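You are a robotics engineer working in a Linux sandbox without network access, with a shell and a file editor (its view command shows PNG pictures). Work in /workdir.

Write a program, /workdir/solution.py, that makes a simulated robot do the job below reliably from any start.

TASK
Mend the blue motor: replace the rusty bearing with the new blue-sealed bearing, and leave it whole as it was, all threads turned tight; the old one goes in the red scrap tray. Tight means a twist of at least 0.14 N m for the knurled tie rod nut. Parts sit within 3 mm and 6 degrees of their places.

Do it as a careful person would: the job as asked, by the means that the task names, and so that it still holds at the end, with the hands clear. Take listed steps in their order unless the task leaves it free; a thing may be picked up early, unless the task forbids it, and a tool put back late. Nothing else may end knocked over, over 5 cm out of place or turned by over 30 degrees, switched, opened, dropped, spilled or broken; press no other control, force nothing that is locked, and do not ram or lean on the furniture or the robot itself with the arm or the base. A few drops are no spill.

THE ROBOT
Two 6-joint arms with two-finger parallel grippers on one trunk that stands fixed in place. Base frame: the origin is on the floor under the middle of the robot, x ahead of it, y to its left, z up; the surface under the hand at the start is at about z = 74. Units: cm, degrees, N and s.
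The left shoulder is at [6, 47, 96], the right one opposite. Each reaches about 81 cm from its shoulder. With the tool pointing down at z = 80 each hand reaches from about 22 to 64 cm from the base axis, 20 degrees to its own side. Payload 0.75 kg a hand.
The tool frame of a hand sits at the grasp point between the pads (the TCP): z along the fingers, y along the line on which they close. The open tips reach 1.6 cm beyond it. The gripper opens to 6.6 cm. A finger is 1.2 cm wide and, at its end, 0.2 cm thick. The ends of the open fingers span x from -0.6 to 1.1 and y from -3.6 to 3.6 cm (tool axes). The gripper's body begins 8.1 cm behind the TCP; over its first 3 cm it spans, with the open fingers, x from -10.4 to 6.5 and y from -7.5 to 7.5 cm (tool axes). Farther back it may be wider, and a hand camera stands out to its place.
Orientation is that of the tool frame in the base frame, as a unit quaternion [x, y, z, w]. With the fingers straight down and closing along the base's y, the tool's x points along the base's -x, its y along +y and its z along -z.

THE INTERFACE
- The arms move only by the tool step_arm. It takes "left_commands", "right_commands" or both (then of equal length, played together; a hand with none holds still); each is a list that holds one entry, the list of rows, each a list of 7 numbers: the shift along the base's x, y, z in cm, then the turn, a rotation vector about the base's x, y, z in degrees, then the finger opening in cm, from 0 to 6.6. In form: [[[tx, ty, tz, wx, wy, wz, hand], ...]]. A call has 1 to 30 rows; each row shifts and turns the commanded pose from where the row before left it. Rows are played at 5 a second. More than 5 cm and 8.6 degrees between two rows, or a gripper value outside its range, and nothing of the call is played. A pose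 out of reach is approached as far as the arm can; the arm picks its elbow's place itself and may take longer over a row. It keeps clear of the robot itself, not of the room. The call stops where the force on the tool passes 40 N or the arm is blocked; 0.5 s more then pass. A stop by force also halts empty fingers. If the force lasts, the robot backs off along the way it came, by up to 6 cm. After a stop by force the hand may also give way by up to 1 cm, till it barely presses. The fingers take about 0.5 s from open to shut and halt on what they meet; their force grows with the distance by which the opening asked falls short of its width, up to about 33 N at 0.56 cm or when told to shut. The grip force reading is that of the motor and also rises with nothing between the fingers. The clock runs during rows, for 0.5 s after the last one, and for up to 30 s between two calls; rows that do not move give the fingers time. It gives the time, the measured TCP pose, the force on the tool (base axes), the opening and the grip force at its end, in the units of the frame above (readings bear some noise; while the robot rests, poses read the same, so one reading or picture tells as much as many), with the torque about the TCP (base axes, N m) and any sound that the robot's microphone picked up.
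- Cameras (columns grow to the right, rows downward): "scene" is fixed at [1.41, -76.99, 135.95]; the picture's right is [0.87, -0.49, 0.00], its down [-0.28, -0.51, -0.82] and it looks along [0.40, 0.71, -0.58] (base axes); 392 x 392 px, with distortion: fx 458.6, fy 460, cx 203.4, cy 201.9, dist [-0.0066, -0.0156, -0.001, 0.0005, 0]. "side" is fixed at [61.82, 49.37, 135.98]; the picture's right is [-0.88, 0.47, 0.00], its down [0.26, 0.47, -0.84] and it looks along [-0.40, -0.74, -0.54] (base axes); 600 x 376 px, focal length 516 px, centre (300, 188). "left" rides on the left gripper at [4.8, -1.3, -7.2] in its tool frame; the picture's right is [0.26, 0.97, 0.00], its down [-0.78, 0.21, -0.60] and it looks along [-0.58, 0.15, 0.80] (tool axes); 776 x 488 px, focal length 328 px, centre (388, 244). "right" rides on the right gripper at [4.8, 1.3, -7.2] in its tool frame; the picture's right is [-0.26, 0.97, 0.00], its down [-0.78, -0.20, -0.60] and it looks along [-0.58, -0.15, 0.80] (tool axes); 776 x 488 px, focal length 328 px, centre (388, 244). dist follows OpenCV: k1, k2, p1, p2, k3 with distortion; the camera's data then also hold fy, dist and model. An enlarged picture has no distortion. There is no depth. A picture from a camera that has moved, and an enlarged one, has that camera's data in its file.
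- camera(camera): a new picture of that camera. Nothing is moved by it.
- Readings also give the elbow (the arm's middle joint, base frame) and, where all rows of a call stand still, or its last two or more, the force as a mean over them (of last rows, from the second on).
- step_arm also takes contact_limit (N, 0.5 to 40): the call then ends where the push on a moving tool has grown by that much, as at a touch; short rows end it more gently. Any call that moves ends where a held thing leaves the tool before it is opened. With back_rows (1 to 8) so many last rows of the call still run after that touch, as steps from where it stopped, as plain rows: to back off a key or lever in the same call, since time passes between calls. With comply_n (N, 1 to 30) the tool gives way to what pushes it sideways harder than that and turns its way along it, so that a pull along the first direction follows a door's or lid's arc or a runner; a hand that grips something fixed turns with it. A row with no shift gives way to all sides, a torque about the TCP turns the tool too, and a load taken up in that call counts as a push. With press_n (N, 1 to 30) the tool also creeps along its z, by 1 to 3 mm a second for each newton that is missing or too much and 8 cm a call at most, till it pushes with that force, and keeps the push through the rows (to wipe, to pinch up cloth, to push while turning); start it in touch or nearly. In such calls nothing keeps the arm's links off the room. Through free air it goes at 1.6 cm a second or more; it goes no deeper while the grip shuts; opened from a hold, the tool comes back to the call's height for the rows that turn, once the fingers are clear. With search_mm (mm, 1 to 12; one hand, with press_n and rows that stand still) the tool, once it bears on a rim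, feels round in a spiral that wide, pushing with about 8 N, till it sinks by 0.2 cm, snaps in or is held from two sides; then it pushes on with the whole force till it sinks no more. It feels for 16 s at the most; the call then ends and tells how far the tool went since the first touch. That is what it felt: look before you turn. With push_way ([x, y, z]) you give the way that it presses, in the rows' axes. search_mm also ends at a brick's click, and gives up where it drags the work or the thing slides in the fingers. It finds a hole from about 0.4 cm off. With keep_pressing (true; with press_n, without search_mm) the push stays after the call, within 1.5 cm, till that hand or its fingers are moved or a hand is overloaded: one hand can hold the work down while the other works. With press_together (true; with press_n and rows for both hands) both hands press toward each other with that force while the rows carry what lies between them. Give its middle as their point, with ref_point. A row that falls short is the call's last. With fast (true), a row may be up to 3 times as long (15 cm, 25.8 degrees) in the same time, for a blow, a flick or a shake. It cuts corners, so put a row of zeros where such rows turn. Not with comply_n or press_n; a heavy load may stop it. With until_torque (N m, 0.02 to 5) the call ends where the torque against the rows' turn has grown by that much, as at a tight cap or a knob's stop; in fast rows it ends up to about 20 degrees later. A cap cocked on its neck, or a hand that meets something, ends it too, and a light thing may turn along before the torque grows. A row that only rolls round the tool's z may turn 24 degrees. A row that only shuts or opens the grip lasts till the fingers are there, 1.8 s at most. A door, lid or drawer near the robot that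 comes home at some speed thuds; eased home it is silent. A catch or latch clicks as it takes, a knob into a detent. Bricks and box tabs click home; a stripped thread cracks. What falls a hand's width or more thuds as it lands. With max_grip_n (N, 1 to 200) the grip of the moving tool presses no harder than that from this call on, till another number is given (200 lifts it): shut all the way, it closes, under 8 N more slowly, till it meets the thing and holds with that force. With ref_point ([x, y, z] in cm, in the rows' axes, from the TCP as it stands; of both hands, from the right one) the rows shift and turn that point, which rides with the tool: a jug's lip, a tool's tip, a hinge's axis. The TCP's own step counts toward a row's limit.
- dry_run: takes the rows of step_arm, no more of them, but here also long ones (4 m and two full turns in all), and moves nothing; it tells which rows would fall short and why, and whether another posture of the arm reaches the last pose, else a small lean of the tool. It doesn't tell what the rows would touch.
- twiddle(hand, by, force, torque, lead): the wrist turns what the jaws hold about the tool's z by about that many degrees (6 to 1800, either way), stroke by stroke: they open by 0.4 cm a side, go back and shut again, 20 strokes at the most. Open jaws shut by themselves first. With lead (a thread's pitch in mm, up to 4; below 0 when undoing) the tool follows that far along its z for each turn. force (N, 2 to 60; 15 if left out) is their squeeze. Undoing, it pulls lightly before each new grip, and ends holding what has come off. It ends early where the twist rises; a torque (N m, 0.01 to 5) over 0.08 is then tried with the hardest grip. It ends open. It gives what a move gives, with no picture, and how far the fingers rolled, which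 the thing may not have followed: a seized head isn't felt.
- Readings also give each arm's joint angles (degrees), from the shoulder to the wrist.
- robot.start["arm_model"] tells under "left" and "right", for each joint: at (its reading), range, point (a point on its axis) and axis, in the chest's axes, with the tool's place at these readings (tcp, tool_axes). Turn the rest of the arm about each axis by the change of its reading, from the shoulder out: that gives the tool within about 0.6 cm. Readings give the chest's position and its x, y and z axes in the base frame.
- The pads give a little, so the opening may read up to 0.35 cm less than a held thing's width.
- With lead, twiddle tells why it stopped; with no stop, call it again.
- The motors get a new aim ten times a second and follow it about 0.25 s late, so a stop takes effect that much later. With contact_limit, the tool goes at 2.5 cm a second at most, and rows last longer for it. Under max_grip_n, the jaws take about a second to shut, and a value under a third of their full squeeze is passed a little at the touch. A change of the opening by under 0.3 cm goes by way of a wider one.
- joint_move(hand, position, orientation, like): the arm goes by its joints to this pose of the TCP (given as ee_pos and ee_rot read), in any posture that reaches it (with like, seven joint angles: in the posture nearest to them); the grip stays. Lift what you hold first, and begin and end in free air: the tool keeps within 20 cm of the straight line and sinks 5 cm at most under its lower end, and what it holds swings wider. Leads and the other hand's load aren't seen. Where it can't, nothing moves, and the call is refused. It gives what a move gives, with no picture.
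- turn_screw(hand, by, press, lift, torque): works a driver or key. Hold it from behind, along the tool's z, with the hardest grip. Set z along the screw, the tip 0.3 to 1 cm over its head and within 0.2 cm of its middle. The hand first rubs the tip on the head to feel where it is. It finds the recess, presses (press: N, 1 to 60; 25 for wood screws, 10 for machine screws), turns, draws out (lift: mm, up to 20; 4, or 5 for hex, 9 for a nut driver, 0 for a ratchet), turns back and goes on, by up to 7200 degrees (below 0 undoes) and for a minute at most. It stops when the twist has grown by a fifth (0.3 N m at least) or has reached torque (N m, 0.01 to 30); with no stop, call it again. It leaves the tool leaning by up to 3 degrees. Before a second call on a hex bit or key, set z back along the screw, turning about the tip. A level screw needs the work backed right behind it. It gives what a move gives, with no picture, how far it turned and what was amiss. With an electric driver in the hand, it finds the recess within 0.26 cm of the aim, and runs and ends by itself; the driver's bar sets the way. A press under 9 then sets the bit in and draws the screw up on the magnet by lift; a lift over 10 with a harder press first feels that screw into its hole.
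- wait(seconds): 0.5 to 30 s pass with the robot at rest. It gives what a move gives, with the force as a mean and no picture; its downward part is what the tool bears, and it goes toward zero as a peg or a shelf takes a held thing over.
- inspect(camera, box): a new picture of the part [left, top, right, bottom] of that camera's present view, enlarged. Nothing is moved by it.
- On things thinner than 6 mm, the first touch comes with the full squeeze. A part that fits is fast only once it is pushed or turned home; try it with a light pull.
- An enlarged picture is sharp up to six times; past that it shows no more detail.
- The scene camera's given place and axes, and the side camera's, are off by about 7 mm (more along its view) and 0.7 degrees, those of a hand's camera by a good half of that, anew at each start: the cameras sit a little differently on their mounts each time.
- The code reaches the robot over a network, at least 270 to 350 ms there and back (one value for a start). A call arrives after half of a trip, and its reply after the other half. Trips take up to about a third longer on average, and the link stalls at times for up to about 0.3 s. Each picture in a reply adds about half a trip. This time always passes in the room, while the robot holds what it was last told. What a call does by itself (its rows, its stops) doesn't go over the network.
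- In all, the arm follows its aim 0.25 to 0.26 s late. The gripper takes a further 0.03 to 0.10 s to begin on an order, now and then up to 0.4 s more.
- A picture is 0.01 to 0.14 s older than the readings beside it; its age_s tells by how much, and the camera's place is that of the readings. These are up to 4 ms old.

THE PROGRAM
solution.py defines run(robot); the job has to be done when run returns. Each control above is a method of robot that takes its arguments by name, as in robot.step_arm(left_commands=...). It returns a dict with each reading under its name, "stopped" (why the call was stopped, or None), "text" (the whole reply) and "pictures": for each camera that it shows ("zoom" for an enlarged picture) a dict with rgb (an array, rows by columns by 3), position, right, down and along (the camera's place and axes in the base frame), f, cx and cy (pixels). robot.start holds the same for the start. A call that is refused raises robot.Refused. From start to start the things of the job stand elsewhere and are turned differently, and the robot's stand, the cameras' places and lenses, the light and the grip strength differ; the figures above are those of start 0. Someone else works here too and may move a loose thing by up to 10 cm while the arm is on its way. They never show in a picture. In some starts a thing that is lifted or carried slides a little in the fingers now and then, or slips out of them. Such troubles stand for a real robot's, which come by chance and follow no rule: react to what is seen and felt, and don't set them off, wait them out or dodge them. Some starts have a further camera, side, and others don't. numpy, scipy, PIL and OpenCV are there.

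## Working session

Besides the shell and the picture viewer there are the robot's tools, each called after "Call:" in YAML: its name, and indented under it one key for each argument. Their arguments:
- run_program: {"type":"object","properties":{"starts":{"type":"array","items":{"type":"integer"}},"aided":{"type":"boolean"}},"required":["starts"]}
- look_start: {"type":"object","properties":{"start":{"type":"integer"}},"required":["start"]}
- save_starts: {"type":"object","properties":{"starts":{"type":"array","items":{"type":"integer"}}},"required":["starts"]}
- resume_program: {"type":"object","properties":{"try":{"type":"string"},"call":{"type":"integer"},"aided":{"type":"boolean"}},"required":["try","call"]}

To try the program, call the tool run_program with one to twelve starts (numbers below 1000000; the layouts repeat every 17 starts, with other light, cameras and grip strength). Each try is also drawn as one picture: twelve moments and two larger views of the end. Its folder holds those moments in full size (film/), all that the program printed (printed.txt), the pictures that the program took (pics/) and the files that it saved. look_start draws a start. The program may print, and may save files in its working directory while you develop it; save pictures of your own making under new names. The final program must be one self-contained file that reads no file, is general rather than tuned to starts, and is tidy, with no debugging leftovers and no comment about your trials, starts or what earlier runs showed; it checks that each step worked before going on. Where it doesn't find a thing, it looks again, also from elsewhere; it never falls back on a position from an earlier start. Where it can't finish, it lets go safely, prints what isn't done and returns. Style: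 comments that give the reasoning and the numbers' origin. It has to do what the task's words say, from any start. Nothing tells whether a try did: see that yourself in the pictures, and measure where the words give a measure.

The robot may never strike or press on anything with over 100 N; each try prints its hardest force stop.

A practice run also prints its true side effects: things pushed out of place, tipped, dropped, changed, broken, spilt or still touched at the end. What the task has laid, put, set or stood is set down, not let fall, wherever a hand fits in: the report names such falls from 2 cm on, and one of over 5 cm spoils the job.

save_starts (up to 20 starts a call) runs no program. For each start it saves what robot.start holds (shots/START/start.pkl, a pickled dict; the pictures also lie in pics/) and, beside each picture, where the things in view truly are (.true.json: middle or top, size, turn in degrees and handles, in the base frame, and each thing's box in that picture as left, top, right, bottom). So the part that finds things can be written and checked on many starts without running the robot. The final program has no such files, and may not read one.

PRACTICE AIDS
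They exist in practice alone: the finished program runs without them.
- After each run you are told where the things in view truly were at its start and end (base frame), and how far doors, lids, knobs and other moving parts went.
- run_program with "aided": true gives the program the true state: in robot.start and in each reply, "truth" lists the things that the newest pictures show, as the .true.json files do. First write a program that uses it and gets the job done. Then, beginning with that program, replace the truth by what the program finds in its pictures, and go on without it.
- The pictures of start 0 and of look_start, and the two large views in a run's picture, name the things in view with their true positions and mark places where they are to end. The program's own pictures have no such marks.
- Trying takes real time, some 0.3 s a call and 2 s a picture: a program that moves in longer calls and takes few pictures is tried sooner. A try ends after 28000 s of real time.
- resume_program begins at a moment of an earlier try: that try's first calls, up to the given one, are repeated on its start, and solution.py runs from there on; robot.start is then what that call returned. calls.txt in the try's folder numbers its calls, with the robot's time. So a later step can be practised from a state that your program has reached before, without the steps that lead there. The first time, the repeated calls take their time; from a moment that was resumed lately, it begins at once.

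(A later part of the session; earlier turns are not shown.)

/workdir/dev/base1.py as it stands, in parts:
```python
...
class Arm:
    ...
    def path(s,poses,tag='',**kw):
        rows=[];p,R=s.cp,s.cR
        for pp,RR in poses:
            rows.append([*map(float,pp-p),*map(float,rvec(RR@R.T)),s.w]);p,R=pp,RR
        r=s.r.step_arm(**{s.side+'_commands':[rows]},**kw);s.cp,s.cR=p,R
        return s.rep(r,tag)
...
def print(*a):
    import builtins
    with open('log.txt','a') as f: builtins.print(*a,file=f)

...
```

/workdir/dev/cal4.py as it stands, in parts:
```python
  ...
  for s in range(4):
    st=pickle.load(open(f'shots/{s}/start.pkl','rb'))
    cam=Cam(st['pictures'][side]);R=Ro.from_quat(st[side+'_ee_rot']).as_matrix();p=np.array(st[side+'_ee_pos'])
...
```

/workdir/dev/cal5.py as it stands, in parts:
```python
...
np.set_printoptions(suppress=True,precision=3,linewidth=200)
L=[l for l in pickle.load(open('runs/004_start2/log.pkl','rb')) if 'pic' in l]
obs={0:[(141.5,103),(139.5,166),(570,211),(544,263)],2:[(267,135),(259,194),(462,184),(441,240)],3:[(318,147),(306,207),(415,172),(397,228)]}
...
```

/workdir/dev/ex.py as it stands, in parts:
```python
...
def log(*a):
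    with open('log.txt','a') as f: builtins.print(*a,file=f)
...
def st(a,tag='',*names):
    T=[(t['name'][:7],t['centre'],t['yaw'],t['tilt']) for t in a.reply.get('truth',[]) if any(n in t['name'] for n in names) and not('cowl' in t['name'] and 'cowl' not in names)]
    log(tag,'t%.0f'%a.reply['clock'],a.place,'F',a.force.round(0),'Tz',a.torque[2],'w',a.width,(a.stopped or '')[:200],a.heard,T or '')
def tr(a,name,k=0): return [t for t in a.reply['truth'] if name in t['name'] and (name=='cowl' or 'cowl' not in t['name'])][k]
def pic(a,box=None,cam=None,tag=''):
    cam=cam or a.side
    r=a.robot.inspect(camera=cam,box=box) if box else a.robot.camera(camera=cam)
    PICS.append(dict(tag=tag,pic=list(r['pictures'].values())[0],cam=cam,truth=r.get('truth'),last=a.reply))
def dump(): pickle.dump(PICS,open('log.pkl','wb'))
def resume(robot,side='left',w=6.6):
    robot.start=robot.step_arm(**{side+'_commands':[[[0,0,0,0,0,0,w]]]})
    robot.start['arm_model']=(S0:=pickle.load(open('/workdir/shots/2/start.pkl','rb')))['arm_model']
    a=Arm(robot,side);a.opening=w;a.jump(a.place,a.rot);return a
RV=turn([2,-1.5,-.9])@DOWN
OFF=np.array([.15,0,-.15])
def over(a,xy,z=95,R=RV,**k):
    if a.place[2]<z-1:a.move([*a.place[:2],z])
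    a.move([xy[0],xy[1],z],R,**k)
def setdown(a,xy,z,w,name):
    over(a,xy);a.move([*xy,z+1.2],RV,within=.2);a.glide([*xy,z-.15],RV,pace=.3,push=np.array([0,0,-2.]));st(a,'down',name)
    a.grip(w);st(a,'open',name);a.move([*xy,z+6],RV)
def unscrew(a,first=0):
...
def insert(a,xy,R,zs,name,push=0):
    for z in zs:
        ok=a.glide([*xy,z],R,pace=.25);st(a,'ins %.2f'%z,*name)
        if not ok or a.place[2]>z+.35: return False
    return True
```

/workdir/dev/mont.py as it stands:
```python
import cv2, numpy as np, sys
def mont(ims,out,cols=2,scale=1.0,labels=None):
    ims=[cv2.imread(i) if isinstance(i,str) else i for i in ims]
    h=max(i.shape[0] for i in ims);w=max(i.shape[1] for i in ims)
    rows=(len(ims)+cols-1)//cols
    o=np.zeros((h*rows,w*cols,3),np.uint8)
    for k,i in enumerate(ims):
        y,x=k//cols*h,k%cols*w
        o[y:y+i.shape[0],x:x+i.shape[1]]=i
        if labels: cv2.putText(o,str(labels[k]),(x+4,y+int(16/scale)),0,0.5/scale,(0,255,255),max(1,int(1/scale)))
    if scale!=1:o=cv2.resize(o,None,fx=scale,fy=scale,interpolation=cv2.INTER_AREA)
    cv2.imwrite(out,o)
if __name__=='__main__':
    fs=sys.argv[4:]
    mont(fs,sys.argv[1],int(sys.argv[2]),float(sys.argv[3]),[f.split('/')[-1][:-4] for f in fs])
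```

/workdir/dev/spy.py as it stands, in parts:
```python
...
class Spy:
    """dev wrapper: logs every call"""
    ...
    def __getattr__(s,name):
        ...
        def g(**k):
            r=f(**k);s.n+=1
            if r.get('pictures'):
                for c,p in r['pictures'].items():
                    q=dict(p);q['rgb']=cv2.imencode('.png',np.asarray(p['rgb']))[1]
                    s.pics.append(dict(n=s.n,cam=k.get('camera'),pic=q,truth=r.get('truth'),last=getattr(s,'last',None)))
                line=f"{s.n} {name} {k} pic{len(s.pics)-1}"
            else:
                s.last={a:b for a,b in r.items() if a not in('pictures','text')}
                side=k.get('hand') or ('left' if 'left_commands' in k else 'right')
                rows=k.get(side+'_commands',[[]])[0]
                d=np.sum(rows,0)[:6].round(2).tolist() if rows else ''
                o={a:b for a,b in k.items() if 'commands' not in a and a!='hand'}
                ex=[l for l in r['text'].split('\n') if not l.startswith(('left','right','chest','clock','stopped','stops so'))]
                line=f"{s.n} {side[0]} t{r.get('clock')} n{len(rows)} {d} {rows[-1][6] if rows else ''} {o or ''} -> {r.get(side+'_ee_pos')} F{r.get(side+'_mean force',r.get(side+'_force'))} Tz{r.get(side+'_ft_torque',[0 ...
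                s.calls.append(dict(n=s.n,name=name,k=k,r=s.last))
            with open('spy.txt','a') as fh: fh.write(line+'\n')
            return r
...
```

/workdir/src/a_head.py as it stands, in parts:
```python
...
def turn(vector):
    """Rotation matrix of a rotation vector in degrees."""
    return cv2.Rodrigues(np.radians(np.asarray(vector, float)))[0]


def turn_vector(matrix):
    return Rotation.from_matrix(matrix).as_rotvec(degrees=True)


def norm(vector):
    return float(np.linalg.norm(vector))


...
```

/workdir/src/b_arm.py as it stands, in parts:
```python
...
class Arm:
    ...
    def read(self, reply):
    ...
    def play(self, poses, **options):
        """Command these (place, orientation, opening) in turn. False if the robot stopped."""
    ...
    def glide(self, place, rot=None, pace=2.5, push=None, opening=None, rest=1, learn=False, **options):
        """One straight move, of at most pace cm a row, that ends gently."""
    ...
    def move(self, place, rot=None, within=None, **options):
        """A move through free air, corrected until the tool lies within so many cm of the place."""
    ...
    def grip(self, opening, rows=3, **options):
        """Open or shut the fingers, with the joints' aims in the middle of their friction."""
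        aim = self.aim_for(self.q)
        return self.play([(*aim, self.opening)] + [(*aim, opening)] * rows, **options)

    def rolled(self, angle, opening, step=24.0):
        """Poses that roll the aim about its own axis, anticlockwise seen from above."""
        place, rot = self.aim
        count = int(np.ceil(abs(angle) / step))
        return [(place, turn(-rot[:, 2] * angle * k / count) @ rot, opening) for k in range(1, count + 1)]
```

View /tmp/m.png

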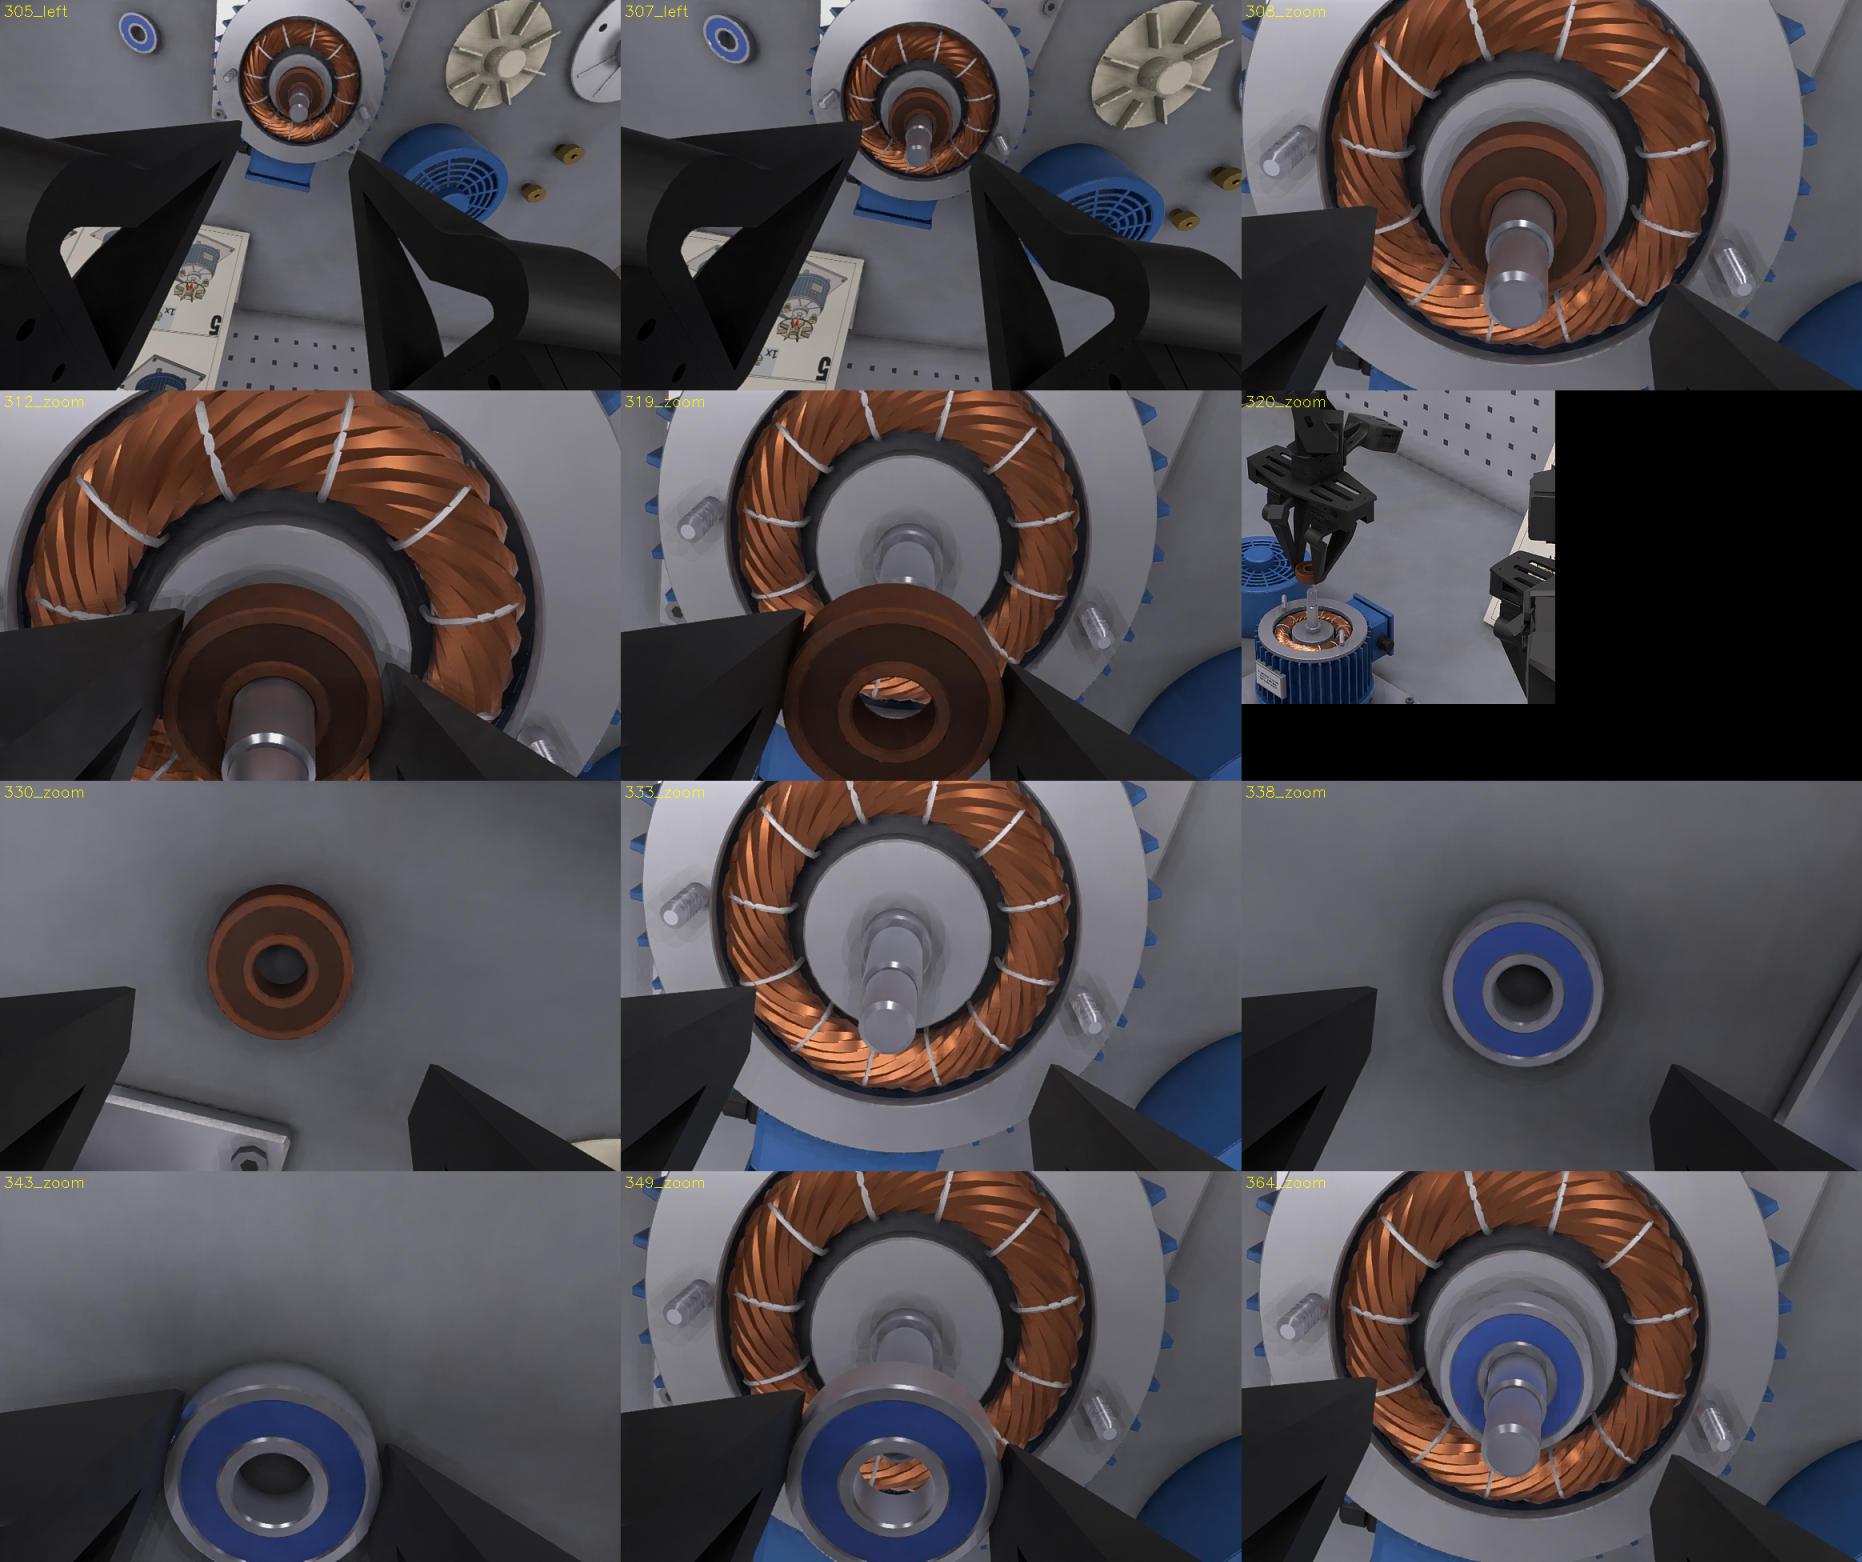

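```bash
cd /workdir && cat >> dev/ex.py <<'EOF'
def pick(a,name,k,dz,w,R=RV):
    c=np.array(tr(a,name,k)['centre'])+OFF
    over(a,c[:2],opening=w,R=R);a.move(c+[0,0,dz+2],R,within=.15);a.move(c+[0,0,dz],R,within=.12,pace=1);a.grip(0);st(a,'pick',name)
    a.move([*c[:2],95],R)
def align(a,name,k,xy,z,R=RV):
    t=np.array(tr(a,name,k)['centre']);h=a.place-t
    a.move(np.r_[xy,z]+h,R,within=.1);t=np.array(tr(a,name,k)['centre']);h=a.place-t
    return np.r_[xy,0]+h
def probe(a,name,base,z0,z1,offs,R=RV,push=None):
    for o in offs:
        Ro=turn([0,0,o[2]])@R;b=base+[o[0],o[1],0]
        a.move(b+[0,0,z0],Ro,within=.1);t0=tr(a,name)['centre']
        a.glide(b+[0,0,z1],Ro,pace=.25,push=push);st(a,f'probe {o} from {t0} miss %.2f'%(a.place[2]-b[2]-z1),name)
        a.move(b+[0,0,z0],Ro,pace=.5)
EOF
cat > solution.py <<'EOF'
exec(open('/workdir/dev/ex.py').read())
def run(robot):
  robot=Spy(robot)
  try:
    a=resume(robot);M=np.array([37,15.])
    over(a,[37.15,10.5],93,opening=3.3);a.grip(3.3)
    a.play(a.rolled(-180,3.3));R=turn(-RV[:,2]*-180)@RV
    a.move([37.15,10.5,88.5],R,within=.15);a.move([37.15,10.5,86.9],R,within=.1)
    unscrew(a,2)
    a.move(a.place+[0,0,5]);a.play(a.rolled(-108,0))
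    setdown(a,(38,47),76.3,3.3,'nut')
    over(a,[37.15,15],opening=5.2)
    a.move([37.15,15,88],RV,within=.1)
    a.move([37.15,15,86.3],RV,within=.1);a.grip(0);st(a,'grip','shield')
    p=a.place
    a.move(p+[0,0,2],RV,pace=.5);a.move(p+[0,0,8],RV)
    setdown(a,(27,45),76.6,5.2,'shield')
    over(a,[37.15,15],opening=4.4)
    a.move([37.15,15,88],RV,within=.1)
    a.move([37.15,15,86.05],RV,within=.1);a.grip(0);st(a,'grip','rusty')
    a.move(a.place+[0,0,6],RV,pace=.6)
    b=align(a,'rusty',0,M,90)
    probe(a,'rusty',b,89.9,88.7,[(.15,0,0),(0,.15,0),(.25,0,0),(0,-.25,0),(-.25,.25,0),(.45,0,0)])
    a.move(b+[0,0,89.9],RV,within=.1);a.glide(b+[0,0,84.8],RV,pace=.4);st(a,'seat','rusty');a.grip(4.4);a.move(b+[0,0,92],RV)
    pick(a,'shield',0,1.45,5.2);over(a,M);b=align(a,'shield',0,M,90.7)
    zs=np.array([90.,89.,88.,87.2,86.7])
    insert(a,b[:2],RV,zs+b[2],['shield'])
    probe(a,'shield',b,87.2,84.95,[(0,0,0),(0,0,1.5),(0,0,3),(0,0,-4),(.2,0,0),(0,.2,0)])
    a.move(b+[0,0,91],RV,pace=.6)
    probe(a,'shield',b,90.5,89,[(.25,0,0),(0,-.25,0),(-.3,.3,0)])
    a.move(b+[0,0,90.5],RV,within=.1);a.move(b+[0,0,87.2],RV,within=.1,pace=.5);a.glide(b+[0,0,84.85],RV,pace=.25);st(a,'seat','shield');a.grip(5.2);st(a,'open','shield');a.move(b+[0,0,92],RV)
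    for k,y in((0,19.5),(1,10.5)):
        pick(a,'nut',k,1.15,3.3);over(a,[37,y]);b=align(a,'nut',k,[37,y],87.6);pic(a,[238,50,538,240])
        a.play(a.rolled(108,0));R=turn(-RV[:,2]*108)@RV
        a.move(b+[0,0,87.3],R,within=.1);st(a,'hover','nut')
        for z in(86.8,86.4,86.1,85.9):
            a.glide(b+[0,0,z],R,pace=.2);st(a,'down %.1f'%z,'nut')
        aim=a.aim
        for s in range(11):
            ok=a.play([(*aim,0)]*3+a.rolled(-288,0)+[(*a.rolled(-288,0)[-1][:2],0)],until_torque=.15);st(a,'turn','nut')
            if not ok:break
            if s in(0,1):
                a.glide(a.place+[0,0,.7],a.rot,pace=.4);st(a,'pull','nut')
            a.grip(3.2,2);a.play(a.rolled(288,3.2));a.move(np.r_[b[:2],a.place[2]-.05],R);a.grip(0);aim=a.aim
        st(a,'end','nut');a.grip(0,1)
        for s in range(10 if k else 4):
            a.play(a.rolled(-1.5,0)+a.rolled(-1.5,0)*2);st(a,'tight lag %.2f'%turn_vector(a.aim[1]@a.rot.T)[2],'nut')
        a.grip(3.3);a.move(a.place+[0,0,7]);st(a,'left','nut');a.move(a.place,RV)
  finally:
    dump();robot.dump()
EOF
```

```text
(no output)
```

Call:
resume_program:
  try: "013_start2"
  call: 206
  aided: true

```text
start 2: the program ran to its end; ended at 1024 s after 291 calls; force stops 0; side effects: none; picture: runs/019_start2/film.png
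truly, at the start (base frame, cm): blue-sealed bearing middle [38.3, 0.1, 74.5], turned 3.0 degrees; end shield middle [37.0, 15.0, 85.0], turned -90.0 degrees; knurled tie rod nut middle [37.0, 19.5, 85.6], turned -90.0 degrees; knurled tie rod nut middle [37.0, 10.5, 85.6], turned -90.0 degrees; cream fan middle [37.0, 15.0, 88.3], turned -90.0 degrees; blue fan cowl middle [37.0, 15.0, 87.5], turned -90.0 degrees; scrap top [33.8, -16.3, 74.4], turned -65.0 degrees; red scrap tray middle [33.8, -16.3, 75.5], turned -65.0 degrees
truly, at the end (base frame, cm): blue-sealed bearing middle [38.3, 0.1, 74.5], turned 3.0 degrees; end shield middle [37.0, 14.9, 85.0], turned -89.0 degrees; knurled tie rod nut middle [41.6, 24.7, 75.0], turned -157.0 degrees; knurled tie rod nut middle [37.0, 10.5, 85.6], turned -70.0 degrees; cream fan middle [31.7, 33.3, 75.3], turned -89.0 degrees; blue fan cowl middle [44.8, 33.1, 77.9], turned -90.0 degrees; rusty bearing middle [37.0, 15.0, 84.9], turned -87.0 degrees; scrap top [33.8, -16.3, 74.4], turned -65.0 degrees; red scrap tray middle [33.8, -16.3, 75.5], turned -65.0 degrees; leaflet middle [70.9, -8.0, 87.3], turned -90.0 degrees
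```

```bash
cd /workdir && tail -n +9 runs/019_start2/log.txt | sed "s/('knurled', //g" | cut -c1-330
```

```text
open t466 [27.07 45.03 76.49] F [-1.  0.  0.] Tz 0.07 w 5.24   [('end shi', [27.1, 45.1, 75.0], -89.0, 0)]
grip t481 [37.12 15.   86.04] F [0. 0. 0.] Tz 0.03 w 3.04   [('rusty b', [37.0, 15.0, 84.9], -89.0, 1)]
probe (0.15, 0, 0) from [37.2, 15.1, 89.9] miss 0.14 t496 [37.26 14.89 89.9 ] F [0. 1. 3.] Tz 0.04 w 3.04   [('rusty b', [37.1, 14.9, 88.8], -90.0, 0)]
probe (0, 0.15, 0) from [36.9, 15.2, 89.8] miss 0.10 t504 [37.17 15.11 89.86] F [ 0. -1.  3.] Tz 0.02 w 3.04   [('rusty b', [37.0, 15.1, 88.8], -90.0, 0)]
probe (0.25, 0, 0) from [37.2, 15.2, 89.8] miss -0.01 t514 [37.27 14.9  89.75] F [-1.  0.  2.] Tz 0.02 w 3.04   [('rusty b', [37.1, 14.9, 88.7], -90.0, 1)]
probe (0, -0.25, 0) from [37.0, 14.8, 89.9] miss 0.12 t522 [37.22 14.86 89.88] F [1. 0. 3.] Tz 0.02 w 3.04   [('rusty b', [37.0, 14.9, 88.8], -90.0, 1)]
probe (-0.25, 0.25, 0) from [36.7, 15.2, 89.9] miss 0.05 t530 [37.06 15.11 89.81] F [ 3. -2.  3.] Tz 0.04 w 3.04   [('rusty b', [36.9, 15.1, 88.7], -90.0, 0)]
probe (0.45, 0, 0) from [37.4, 15.0, 89.8] miss 0.46 t536 [37.65 14.94 90.22] F [ 2. -1. 13.] Tz 0.03 w 3.04   [('rusty b', [37.5, 15.0, 89.1], -90.0, 5)]
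seat t544 [37.15 14.98 86.08] F [-2.  2.  6.] Tz 0.03 w 3.04   [('rusty b', [37.0, 15.0, 85.0], -89.0, 5)]
pick t562 [27.26 45.03 76.31] F [-1.  0. -0.] Tz 0.03 w 4.14   [('end shi', [27.0, 45.2, 75.0], -89.0, 0)]
ins 91.09 t576 [37.35 15.09 90.98] F [-0.  0.  1.] Tz 0.07 w 4.14   [('end shi', [36.9, 15.1, 89.9], -90.0, 1)]
ins 90.09 t578 [37.39 15.03 90.11] F [-0. -0.  2.] Tz 0.0 w 4.14   [('end shi', [37.0, 15.0, 89.0], -90.0, 1)]
ins 89.09 t581 [37.39 15.01 89.06] F [ 1. -0.  1.] Tz 0.01 w 4.14   [('end shi', [37.0, 15.0, 87.9], -90.0, 1)]
ins 88.29 t583 [37.44 15.   88.39] F [ 1. -1.  1.] Tz 0.03 w 4.14   [('end shi', [37.1, 15.0, 87.3], -90.0, 1)]
ins 87.79 t585 [37.37 15.07 87.83] F [0. 0. 0.] Tz -0.02 w 4.14   [('end shi', [37.0, 15.1, 86.7], -90.0, 1)]
probe (0, 0, 0) from [37.0, 15.0, 87.3] miss 0.14 t590 [37.32 14.99 86.18] F [-2.  0.  2.] Tz -0.01 w 4.14   [('end shi', [37.0, 15.0, 85.1], -90.0, 1)]
probe (0, 0, 1.5) from [37.0, 15.0, 87.2] miss 0.12 t598 [37.38 15.07 86.16] F [-1. -1.  5.] Tz -0.02 w 4.14   [('end shi', [37.0, 15.1, 85.1], -89.0, 1)]
probe (0, 0, 3) from [37.0, 15.0, 87.1] miss 1.83 t605 [37.36 15.07 87.87] F [-7.  6. 34.] Tz 0.05 w 4.12   [('end shi', [36.9, 15.0, 86.8], -87.0, 2)]
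probe (0, 0, -4) from [37.0, 15.0, 87.3] miss 1.81 t613 [37.56 14.88 87.85] F [-4.  3. 32.] Tz 0.3 w 4.19   [('end shi', [37.2, 14.9, 86.7], -93.0, 3)]
probe (0.2, 0, 0) from [37.1, 15.0, 87.1] miss 0.26 t620 [37.47 15.   86.3 ] F [-1.  1.  5.] Tz -0.06 w 4.1   [('end shi', [37.1, 15.0, 85.1], -90.0, 1)]
probe (0, 0.2, 0) from [36.9, 15.2, 87.2] miss 0.23 t627 [37.34 15.07 86.27] F [ 2. -2.  2.] Tz 0.0 w 4.1   [('end shi', [37.0, 15.1, 85.1], -89.0, 1)]
probe (0.25, 0, 0) from [37.2, 15.0, 90.4] miss -0.04 t638 [37.54 15.03 90.05] F [ 1. -1.  2.] Tz 0.04 w 4.1   [('end shi', [37.1, 15.0, 88.5], -90.0, 1)]
probe (0, -0.25, 0) from [37.0, 14.7, 90.1] miss -0.08 t646 [37.46 14.86 90.01] F [ 0. -1.  2.] Tz 0.05 w 4.1   [('end shi', [37.1, 14.9, 88.4], -89.0, 1)]
probe (-0.3, 0.3, 0) from [36.7, 15.4, 90.0] miss -0.04 t654 [36.98 15.35 90.05] F [ 1. -1.  2.] Tz 0.03 w 4.1   [('end shi', [36.6, 15.4, 88.5], -90.0, 1)]
seat t664 [37.46 14.96 86.56] F [ 2. -1. 16.] Tz 0.02 w 4.1   [('end shi', [37.0, 15.0, 85.0], -89.0, 0)]
open t666 [37.44 14.95 86.57] F [ 1. -2. -2.] Tz 0.03 w 5.24   [('end shi', [37.0, 15.0, 85.0], -89.0, 0)]
pick t682 [43.93 47.47 76.1 ] F [ 1. -0. -0.] Tz 0.02 w 2.06   [[43.8, 47.6, 75.1], -58.0, 0), [37.9, 47.2, 75.0], -149.0, 0)]
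hover t700 [37.24 19.48 88.26] F [ 5. -5. -3.] Tz 0.0 w 2.06   [[37.1, 19.3, 87.4], 49.0, 1), [37.9, 47.2, 75.0], -149.0, 0)]
down 86.8 t702 [37.33 19.37 87.84] F [0. 0. 9.] Tz 0.05 w 2.06   [[37.3, 19.2, 87.0], 49.0, 2), [37.9, 47.2, 75.0], -149.0, 0)]
down 86.4 t704 [37.43 19.2  87.74] F [-0. -1. 10.] Tz 0.07 w 2.06   [[37.3, 19.1, 86.9], 49.0, 5), [37.9, 47.2, 75.0], -149.0, 0)]
down 86.1 t706 [37.44 19.16 87.7 ] F [-1. -1. 11.] Tz -0.02 w 2.06   [[37.4, 19.0, 86.9], 49.0, 8), [37.9, 47.2, 75.0], -149.0, 0)]
down 85.9 t709 [37.49 19.02 87.59] F [ 1. -2. 13.] Tz -0.02 w 2.06   [[37.4, 18.9, 86.8], 48.0, 15), [37.9, 47.2, 75.0], -149.0, 0)]
turn t715 [37.49 20.19 86.54] F [-0.  2.  1.] Tz -0.04 w 2.02   [[37.5, 20.2, 86.0], 117.0, 23), [37.9, 47.2, 75.0], -149.0, 0)]
pull t716 [37.56 20.18 87.38] F [-0.  0. -5.] Tz 0.03 w 2.02   [[37.6, 20.2, 86.8], 118.0, 22), [37.9, 47.2, 75.0], -149.0, 0)]
turn t729 [37.23 19.34 87.46] F [ 1. -1. -1.] Tz 0.01 w 0.0   [[41.6, 24.7, 75.0], -157.0, 180), [37.9, 47.2, 75.0], -149.0, 0)]
pull t731 [37.42 19.25 88.48] F [-1.  1. -4.] Tz -0.01 w 0.0   [[41.6, 24.7, 75.0], -157.0, 180), [37.9, 47.2, 75.0], -149.0, 0)]
turn t744 [37.43 19.33 88.6 ] F [ 1. -0. -1.] Tz 0.01 w 0.0   [[41.6, 24.7, 75.0], -157.0, 180), [37.9, 47.2, 75.0], -149.0, 0)]
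turn t756 [37.34 19.51 88.73] F [ 2. -2.  0.] Tz 0.03 w 0.0   [[41.6, 24.7, 75.0], -157.0, 180), [37.9, 47.2, 75.0], -149.0, 0)]
turn t768 [37.24 19.47 88.67] F [ 0. -1. -1.] Tz -0.01 w 0.0   [[41.6, 24.7, 75.0], -157.0, 180), [37.9, 47.2, 75.0], -149.0, 0)]
turn t781 [37.26 19.56 88.72] F [-2.  2. -1.] Tz -0.03 w 0.03   [[41.6, 24.7, 75.0], -157.0, 180), [37.9, 47.2, 75.0], -149.0, 0)]
turn t793 [37.34 19.45 88.87] F [ 2. -1.  0.] Tz -0.03 w 0.01   [[41.6, 24.7, 75.0], -157.0, 180), [37.9, 47.2, 75.0], -149.0, 0)]
turn t805 [37.3  19.56 88.89] F [-1. -0. -2.] Tz -0.01 w 0.0   [[41.6, 24.7, 75.0], -157.0, 180), [37.9, 47.2, 75.0], -149.0, 0)]
turn t818 [37.23 19.32 89.06] F [-2.  1. -2.] Tz 0.04 w 0.0   [[41.6, 24.7, 75.0], -157.0, 180), [37.9, 47.2, 75.0], -149.0, 0)]
turn t830 [37.18 19.52 89.24] F [-0.  2. -1.] Tz 0.05 w 0.01   [[41.6, 24.7, 75.0], -157.0, 180), [37.9, 47.2, 75.0], -149.0, 0)]
turn t843 [37.36 19.24 89.43] F [ 5. -4.  0.] Tz 0.07 w 0.0   [[41.6, 24.7, 75.0], -157.0, 180), [37.9, 47.2, 75.0], -149.0, 0)]
end t851 [37.19 19.63 89.69] F [-2.  2. -2.] Tz -0.01 w 0.01   [[41.6, 24.7, 75.0], -157.0, 180), [37.9, 47.2, 75.0], -149.0, 0)]
tight lag -0.39 t854 [37.23 19.63 89.7 ] F [ 2. -2. -1.] Tz 0.03 w 0.01   [[41.6, 24.7, 75.0], -157.0, 180), [37.9, 47.2, 75.0], -149.0, 0)]
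tight lag -0.33 t855 [37.24 19.62 89.72] F [-0.  0. -0.] Tz 0.0 w 0.01   [[41.6, 24.7, 75.0], -157.0, 180), [37.9, 47.2, 75.0], -149.0, 0)]
tight lag -0.05 t857 [37.25 19.6  89.73] F [-0.  0. -1.] Tz -0.02 w 0.01   [[41.6, 24.7, 75.0], -157.0, 180), [37.9, 47.2, 75.0], -149.0, 0)]
tight lag -0.24 t858 [37.26 19.59 89.74] F [ 2. -1. -0.] Tz 0.01 w 0.01   [[41.6, 24.7, 75.0], -157.0, 180), [37.9, 47.2, 75.0], -149.0, 0)]
left t862 [37.26 19.57 97.04] F [ 1.  0. -5.] Tz 0.02 w 3.29   [[41.6, 24.7, 75.0], -157.0, 180), [37.9, 47.2, 75.0], -149.0, 0)]
pick t878 [38.02 47.15 76.03] F [-3. -0. -0.] Tz -0.03 w 2.01   [[41.6, 24.7, 75.0], -157.0, 180), [38.0, 47.3, 75.1], -149.0, 1)]
hover t898 [37.16 10.52 87.74] F [ 5. -7. -1.] Tz -0.01 w 2.02   [[41.6, 24.7, 75.0], -157.0, 180), [37.1, 10.5, 86.8], -42.0, 1)]
down 86.8 t900 [37.12 10.56 87.35] F [-4.  7.  0.] Tz 0.03 w 2.02   [[41.6, 24.7, 75.0], -157.0, 180), [37.0, 10.5, 86.4], -42.0, 1)]
down 86.4 t902 [37.17 10.51 87.18] F [-1.  0.  3.] Tz 0.04 w 2.02   [[41.6, 24.7, 75.0], -157.0, 180), [37.0, 10.5, 86.2], -42.0, 0)]
down 86.1 t904 [37.14 10.52 87.07] F [-1.  1. 12.] Tz 0.01 w 2.02   [[41.6, 24.7, 75.0], -157.0, 180), [37.0, 10.5, 86.1], -42.0, 0)]
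down 85.9 t906 [37.15 10.51 87.05] F [-2.  2. 15.] Tz 0.03 w 2.02   [[41.6, 24.7, 75.0], -157.0, 180), [37.0, 10.5, 86.1], -42.0, 0)]
turn t910 [37.14 10.48 86.97] F [-6.  6.  8.] Tz 0.02 w 2.01   [[41.6, 24.7, 75.0], -157.0, 180), [37.0, 10.5, 86.1], 31.0, 0)]
pull t912 [37.1  10.48 87.14] F [  2.  -3. -19.] Tz -0.03 w 2.01   [[41.6, 24.7, 75.0], -157.0, 180), [37.0, 10.5, 86.1], 31.0, 0)]
turn t924 [37.17 10.49 87.22] F [ 0. -0. -0.] Tz 0.06 w 2.08   [[41.6, 24.7, 75.0], -157.0, 180), [37.0, 10.5, 86.0], 103.0, 0)]
pull t926 [37.1  10.46 87.35] F [  3.  -3. -12.] Tz 0.0 w 2.08   [[41.6, 24.7, 75.0], -157.0, 180), [37.0, 10.5, 86.0], 103.0, 0)]
turn t938 [37.32 10.45 87.52] F [ 2. -2. -0.] Tz 0.06 w 2.05   [[41.6, 24.7, 75.0], -157.0, 180), [37.0, 10.5, 85.9], 178.0, 0)]
turn t951 [37.23 10.49 87.36] F [ 3. -3.  0.] Tz 0.02 w 2.04   [[41.6, 24.7, 75.0], -157.0, 180), [37.0, 10.5, 85.9], -111.0, 0)]
turn t963 [37.21 10.47 87.23] F [ 6. -6.  1.] Tz 0.06 w 2.07   [[41.6, 24.7, 75.0], -157.0, 180), [37.0, 10.5, 85.8], -38.0, 0)]
turn t975 [37.09 10.47 87.12] F [ 2. -2.  0.] Tz 0.02 w 2.07   [[41.6, 24.7, 75.0], -157.0, 180), [37.0, 10.5, 85.7], 34.0, 0)]
turn t988 [37.14 10.46 86.91] F [-0.  0. -0.] Tz -0.06 w 2.07   [[41.6, 24.7, 75.0], -157.0, 180), [37.0, 10.5, 85.7], 108.0, 0)]
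turn t1000 [37.1  10.88 86.71] F [-4.  4.  3.] Tz -0.21 w 1.99 stopped in row 13 (left hand): the torque grew by the amount asked; the commanded pose is now the measured one  [[41.6, 24.7, 75.0], -157.0, 180), [37.0, 10.5, 85.6], -66.0, 0)]
end t1000 [37.1  10.88 86.71] F [-4.  4.  3.] Tz -0.21 w 1.99 stopped in row 13 (left hand): the torque grew by the amount asked; the commanded pose is now the measured one  [[41.6, 24.7, 75.0], -157.0, 180), [37.0, 10.5, 85.6], -66.0, 0)]
tight lag -2.59 t1003 [37.07 10.87 86.72] F [ -6.   8. -11.] Tz 0.01 w 1.99   [[41.6, 24.7, 75.0], -157.0, 180), [37.0, 10.5, 85.6], -65.0, 0)]
tight lag -3.20 t1004 [37.08 10.88 86.72] F [ -6.   8. -10.] Tz 0.13 w 1.99   [[41.6, 24.7, 75.0], -157.0, 180), [37.0, 10.5, 85.6], -66.0, 0)]
tight lag -3.24 t1006 [37.09 10.9  86.72] F [-3.  4. -9.] Tz 0.15 w 2.0   [[41.6, 24.7, 75.0], -157.0, 180), [37.0, 10.5, 85.6], -66.0, 0)]
tight lag -3.04 t1007 [37.11 10.92 86.72] F [-3.  4. -9.] Tz 0.14 w 1.99   [[41.6, 24.7, 75.0], -157.0, 180), [37.0, 10.5, 85.6], -67.0, 0)]
tight lag -3.24 t1008 [37.13 10.95 86.72] F [-2.  4. -8.] Tz 0.14 w 1.99   [[41.6, 24.7, 75.0], -157.0, 180), [37.0, 10.5, 85.6], -67.0, 0)]
tight lag -2.96 t1010 [37.15 10.97 86.73] F [-5.  8. -9.] Tz 0.13 w 1.98   [[41.6, 24.7, 75.0], -157.0, 180), [37.0, 10.5, 85.6], -68.0, 0)]
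tight lag -3.16 t1012 [37.15 10.98 86.73] F [ -6.   7. -11.] Tz 0.12 w 1.98   [[41.6, 24.7, 75.0], -157.0, 180), [37.0, 10.5, 85.6], -68.0, 0)]
tight lag -3.29 t1013 [37.16 11.   86.73] F [-2.  4. -7.] Tz 0.21 w 1.98   [[41.6, 24.7, 75.0], -157.0, 180), [37.0, 10.5, 85.6], -68.0, 0)]
tight lag -3.49 t1014 [37.17 11.01 86.73] F [-3.  5. -9.] Tz 0.23 w 1.98   [[41.6, 24.7, 75.0], -157.0, 180), [37.0, 10.5, 85.6], -69.0, 0)]
tight lag -3.53 t1016 [37.18 11.02 86.73] F [ -6.   8. -10.] Tz 0.18 w 1.97   [[41.6, 24.7, 75.0], -157.0, 180), [37.0, 10.5, 85.6], -70.0, 0)]
left t1020 [37.31 10.2  94.76] F [ 0. -0. -5.] Tz -0.02 w 3.27   [[41.6, 24.7, 75.0], -157.0, 180), [37.0, 10.5, 85.6], -70.0, 0)]
```

```bash
cd /workdir
cat > src/c_view.py <<'EOF'
class View:
    """A picture with its camera."""

    def __init__(self, picture, gains=np.ones(3)):
        self.rgb = np.asarray(picture["rgb"], np.float32) * np.asarray(gains, np.float32)
        self.place = np.array(picture["position"], float)
        axes = np.array([picture["right"], picture["down"], picture["along"]], float)
        self.axes = Rotation.from_matrix(axes).as_matrix()
        self.f, self.centre = float(picture["f"]), np.array([picture["cx"], picture["cy"]], float)
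        self.size = np.array(self.rgb.shape[1::-1])
        self.open = np.ones(self.rgb.shape[:2], np.float32)
        self.blurs = {}

    def project(self, points):
        local = (points - self.place) @ self.axes.T
        return self.centre + self.f * local[..., :2] / np.maximum(local[..., 2:], 0.5)

    def hit(self, pixels, height):
        """Where the rays of these pixels meet a level plane."""
        pixels = np.asarray(pixels, float)
        rays = np.concatenate([(pixels - self.centre) / self.f, np.ones(pixels.shape[:-1] + (1,))], -1) @ self.axes
        return self.place + rays * (height - self.place[2]) / np.minimum(rays[..., 2:], -1e-3)

    def blurred(self, sigma):
        if sigma not in self.blurs:
            self.blurs[sigma] = cv2.GaussianBlur(self.rgb, (0, 0), sigma)
        return self.blurs[sigma]

    def shows(self, pixels):
        return sample(self.open, pixels, cv2.BORDER_CONSTANT) > 0.99


def sample(image, pixels, border=cv2.BORDER_REPLICATE):
    """Values of an image between its pixels."""
    flat = pixels.reshape(-1, 2) - 0.5
    grid = np.zeros((-(-len(flat) // 512) * 512, 2), np.float32)
    grid[:len(flat)] = np.clip(flat, -9.0, 2000.0)
    values = cv2.remap(image, grid.reshape(-1, 512, 2), None, cv2.INTER_LINEAR, borderMode=border)
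    return values.reshape(len(grid), -1)[:len(flat)].reshape(pixels.shape[:-1] + image.shape[2:])


def find_edges(image, pixels, normals, contrasts, reach):
    """Offset and strength of the best edge along each normal."""
    steps = np.arange(-reach - 1.5, reach + 1.51, 0.5)
    profile = sample(image, pixels[:, None] + normals[:, None] * steps[:, None])
    slope, steps = profile[:, 2:] - profile[:, :-2], steps[1:-1]
    strength = np.where(contrasts.any(1)[:, None], np.einsum("nsc,nc->ns", slope, contrasts),
                        np.linalg.norm(slope, axis=2))
    peaks = (strength[:, 1:-1] >= strength[:, :-2]) & (strength[:, 1:-1] >= strength[:, 2:])
    best = np.argmax(strength[:, 1:-1] * peaks * np.exp(-0.5 * (steps[1:-1] / (0.7 * reach)) ** 2), axis=1)
    rows = np.arange(len(best))
    before, peak, after = (strength[rows, best + k] for k in range(3))
    fine = np.clip(0.25 * (before - after) / np.minimum(before - 2 * peak + after, -1e-6), -0.5, 0.5)
    return steps[best + 1] + fine, peak * peaks[rows, best]
EOF
cat > dev/fing.py <<'EOF'
import sys,pickle,glob
for _f in sorted(glob.glob('/workdir/src/[ac]_*.py')): exec(open(_f).read())
np.set_printoptions(suppress=True,precision=3,linewidth=200)
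def toolview(p,r,side):
    v=View(p);R=Rotation.from_quat(r[side+'_ee_rot']).as_matrix();t=np.array(r[side+'_ee_pos'])
    v.place=R.T@(v.place-t);v.axes=v.axes@R;v.w=r[side+'_gripper_width'];return v
V=[]
for s in range(17):
    st=pickle.load(open(f'shots/{s}/start.pkl','rb'))
    for side in('left','right'):V.append(toolview(st['pictures'][side],st,side));V[-1].key=(s,side)
for l in [l for l in pickle.load(open('runs/004_start2/log.pkl','rb')) if 'pic' in l][:4]:
    V.append(toolview(l['pic'],l['last'],'left'));V[-1].key=(2,'left');V[-1].place=V[4].place.copy();V[-1].axes=V[4].axes
print(np.array([v.place for v in V[:6]]))
keys=sorted(set(v.key for v in V))
def segs(g,w):
    xa,xb,s1,th,s2,m2,dw,m1=g;h=w/2+dw;out=[]
    for sg in(-1,1):
        A=np.array([xa,sg*h,1.6]);B=np.array([xb,sg*h,1.6]);C=np.array([xa,sg*(h+th),1.6])
        out+=[(A,B,np.linspace(.15,.85,8)),(B,B+np.array([-s1,sg*m1,-1]),np.linspace(.1,2.5,14)),(C,C+np.array([s2,sg*m2,-1]),np.linspace(.1,1.6,12))]
    P=np.concatenate([a+(b-a)*t[:,None] for a,b,t in out]);T=np.concatenate([np.tile(b-a,(len(t),1)) for a,b,t in out])
    return P,T
g=np.array([.8,-.22,.45,.12,.45,.45,0,0]);X={k:np.zeros(6) for k in keys}
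def prj(v,x,P): return v.project((P-[0,0,1.6])@turn(x[3:]).T+[0,0,1.6]-x[:3])
def normals(v,x,P,T):
    u=prj(v,x,P);t=prj(v,x,P+T*.01)-u;n=np.stack([-t[:,1],t[:,0]],1);n/=np.linalg.norm(n,axis=1)[:,None]
    I=np.array([[.3,np.sign(y)*(v.w/2+.25),.6] for y in P[:,1]]);return u,n*np.sign(np.sum(n*(u-prj(v,x,I)),1))[:,None]
for v in V: v.L=np.log(np.clip(v.blurred(.8).max(2,keepdims=True),35,90)).repeat(3,2).astype(np.float32)*40
for it,reach in enumerate([25,20,12,8,5,3,2]):
    obs=[]
    for v in V:
        P,T=segs(g,v.w);u,n=normals(v,X[v.key],P,T);d,s=find_edges(v.L,u,n,np.ones((len(P),3))/3,reach*(2 if v.f>400 else 1));obs.append((u+n*d[:,None],n,(s>3)&v.shows(u)))
    def res(z):
        o=[]
        for v,(t,n,ok) in zip(V,obs):
            k=keys.index(v.key);x=z[8+6*k:14+6*k];P,T=segs(z[:8],v.w);o.append(np.sum((prj(v,x,P)-t)*n,1)*ok)
        xs=z[8:].reshape(-1,6)
        return np.r_[np.concatenate(o),(xs/[.5,.5,.5,.8,.8,.8]).ravel(),(z[7])*1000,(z[3]-.12)*5]
    so=least_squares(res,np.r_[g,np.concatenate([X[k] for k in keys])],loss='soft_l1',f_scale=.5,max_nfev=8)
    g=so.x[:8];X={k:so.x[8+6*i:14+6*i] for i,k in enumerate(keys)};print(g,np.median(np.abs(so.fun)),np.percentile(np.abs(so.fun),90))
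xs=np.array([X[k] for k in keys]);print('mean',xs.mean(0),'sd',xs.std(0),'max',np.abs(xs).max(0));print(X[(2,'left')]);print(np.linalg.norm(xs[:,:3],axis=1))
ims=[]
for v in V[2:4]+V[-4:-2]:
    im=(255*(v.rgb[...,::-1]/255)**.6).astype(np.uint8).copy()
    for u in prj(v,X[v.key],segs(g,v.w)[0]):cv2.circle(im,tuple(int(a) for a in u),1,(0,0,255),-1)
    ims.append(im)
sys.path.insert(0,'dev');from mont import mont;mont(ims,'/tmp/m.png',2,.9)
EOF
time python3 dev/fing.py
```

```text
[[ 4.841 -1.358 -7.281]
 [ 4.873  1.286 -7.325]
 [ 4.79  -1.321 -7.233]
 [ 4.816  1.236 -7.329]
 [ 4.865 -1.323 -7.248]
 [ 4.863  1.277 -7.31 ]]
[ 0.76  -0.07   0.314  0.128  0.265  0.46   0.02   0.077] 1.2184989572932563 8.553928912441226
[ 0.828 -0.105  0.313  0.147  0.206  0.447  0.019  0.071] 0.7440103142954958 6.23953905686697
[ 0.81  -0.141  0.333  0.213  0.195  0.471  0.022  0.085] 0.29222051511327685 1.1226162457971711
[ 0.813 -0.135  0.342  0.229  0.194  0.469  0.016  0.09 ] 0.2320946507411124 0.782389045293052
[ 0.824 -0.119  0.347  0.232  0.201  0.445  0.005  0.092] 0.16014211819078902 0.4863043699341154
[ 0.835 -0.109  0.339  0.227  0.21   0.413  0.008  0.088] 0.14544441843560174 0.45498547502054354
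[ 0.837 -0.109  0.338  0.223  0.209  0.415  0.008  0.088] 0.13200838745017535 0.45608157302371755
mean [ 0.01   0.017  0.083  0.029  0.018 -0.031] sd [0.267 0.307 0.338 0.237 0.235 0.219] max [0.669 0.599 0.884 0.557 0.626 0.439]
[ 0.056  0.599 -0.389 -0.038 -0.507  0.279]
[0.428 0.335 0.505 0.729 0.716 0.734 0.267 0.506 0.819 0.145 0.192 0.376 0.432 0.076 0.337 0.681 0.669 0.671 0.612 0.762 0.17  0.945 0.913 0.65  0.347 0.319 0.142 0.345 0.573 0.283 0.432 0.533 0.31
 0.542]
real	2m27.966s
user	2m33.924s
sys	0m1.688s
```

```bash
cd /workdir && cat > dev/lib.py <<'EOF'
import sys,pickle,glob
sys.path.insert(0,'/workdir/dev')
for _f in sorted(glob.glob('/workdir/src/[abcde]_*.py')): exec(compile(open(_f).read(),_f,'exec'))
from mont import mont
np.set_printoptions(suppress=True,precision=2,linewidth=200)
def oldpics(run):
    L=pickle.load(open(glob.glob(f'/workdir/runs/{run:03d}_start2/log.pkl')[0],'rb'))
    if run==3: return [dict(pic=r['pictures']['left'],cam='left',truth=None) for r in L]
    return [l for l in L if 'pic' in l]
def bgr(v,g=.75): return (255*np.clip(v.rgb[...,::-1]/255,0,1)**g).astype(np.uint8).copy()
EOF
python3 - <<'EOF'
exec(open('/workdir/dev/lib.py').read())
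ims=[];lab=[]
for run in(8,9,13,14,17,18,19):
    for k,l in enumerate(oldpics(run)):
        if l['cam']=='left': ims.append(bgr(View(l['pic'])));lab.append(f'{run}.{k}')
print(len(ims));mont(ims,'/tmp/m.png',7,.34,lab)
for s in range(17):
    import json
    T={}
    for f in glob.glob(f'shots/{s}/pics/*.true.json'):
        j=json.load(open(f));j=j if isinstance(j,list) else j.get('things',j)
        for t in j:T[t['name']]=t
    print(s,[(n[:7],T[n].get('centre')[:2],T[n]['yaw']) for n in T if n in('blue fan cowl','leaflet','red scrap tray','blue-sealed bearing')])
EOF
```

```text
53
0 [('blue-se', [46.6, -11.8], -38.0), ('blue fa', [37.0, 0.0], -90.0), ('red scr', [32.5, -24.0], 73.0), ('leaflet', [64.3, -22.3], -95.0)]
1 [('blue-se', [41.8, -0.6], 129.0), ('blue fa', [42.0, 15.0], -90.0), ('red scr', [35.5, -13.6], -121.0)]
2 [('blue-se', [38.3, 0.1], 3.0), ('blue fa', [37.0, 15.0], -90.0), ('red scr', [33.8, -16.3], -65.0)]
3 [('blue-se', [28.6, -4.4], -165.0), ('blue fa', [42.0, 0.0], -90.0), ('red scr', [32.2, -21.1], -104.0)]
4 [('blue-se', [36.7, -2.2], -157.0), ('blue fa', [47.0, 10.0], -90.0), ('red scr', [50.3, -20.9], -116.0)]
5 [('blue-se', [30.8, -3.1], 103.0), ('blue fa', [37.0, 10.0], -90.0), ('red scr', [33.7, -24.9], -69.0), ('leaflet', [65.5, -3.4], -80.0)]
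6 [('blue-se', [34.1, -11.3], 104.0), ('blue fa', [42.0, 10.0], -90.0), ('red scr', [40.6, -24.7], -94.0), ('leaflet', [63.4, -10.4], -87.0)]
7 [('blue-se', [44.3, -5.2], 143.0), ('blue fa', [37.0, 10.0], -90.0), ('red scr', [39.4, -21.9], -124.0), ('leaflet', [62.5, -17.4], -98.0)]
8 [('blue-se', [24.7, 2.3], 5.0), ('blue fa', [37.0, 10.0], -90.0), ('red scr', [33.6, -11.6], 55.0), ('leaflet', [62.5, -22.9], -101.0)]
9 [('blue-se', [43.5, -6.8], 105.0), ('blue fa', [47.0, 10.0], -90.0), ('red scr', [31.6, -17.0], -102.0)]
10 [('blue-se', [29.2, 12.2], -115.0), ('blue fa', [42.0, 5.0], -90.0), ('red scr', [36.8, -26.5], -123.0)]
11 [('blue-se', [25.2, 0.1], -40.0), ('blue fa', [42.0, 10.0], -90.0), ('red scr', [34.5, -13.2], 58.0)]
12 [('blue-se', [57.5, 11.8], 58.0), ('blue fa', [42.0, 5.0], -90.0), ('red scr', [32.0, -25.2], -99.0)]
13 [('blue-se', [46.0, 2.0], -57.0), ('blue fa', [42.0, 15.0], -90.0), ('red scr', [36.8, -9.5], 22.0), ('leaflet', [62.1, -20.3], -83.0)]
14 [('blue-se', [24.0, 21.0], -1.0), ('blue fa', [37.0, 15.0], -90.0), ('red scr', [33.1, -8.4], 162.0), ('leaflet', [64.2, -11.3], -75.0)]
15 [('blue-se', [27.5, -11.4], 151.0), ('blue fa', [37.0, 5.0], -90.0), ('red scr', [38.7, -13.5], 82.0)]
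16 [('blue-se', [41.0, -4.0], 106.0), ('blue fa', [47.0, 10.0], -90.0), ('red scr', [41.3, -16.7], 167.0)]
```

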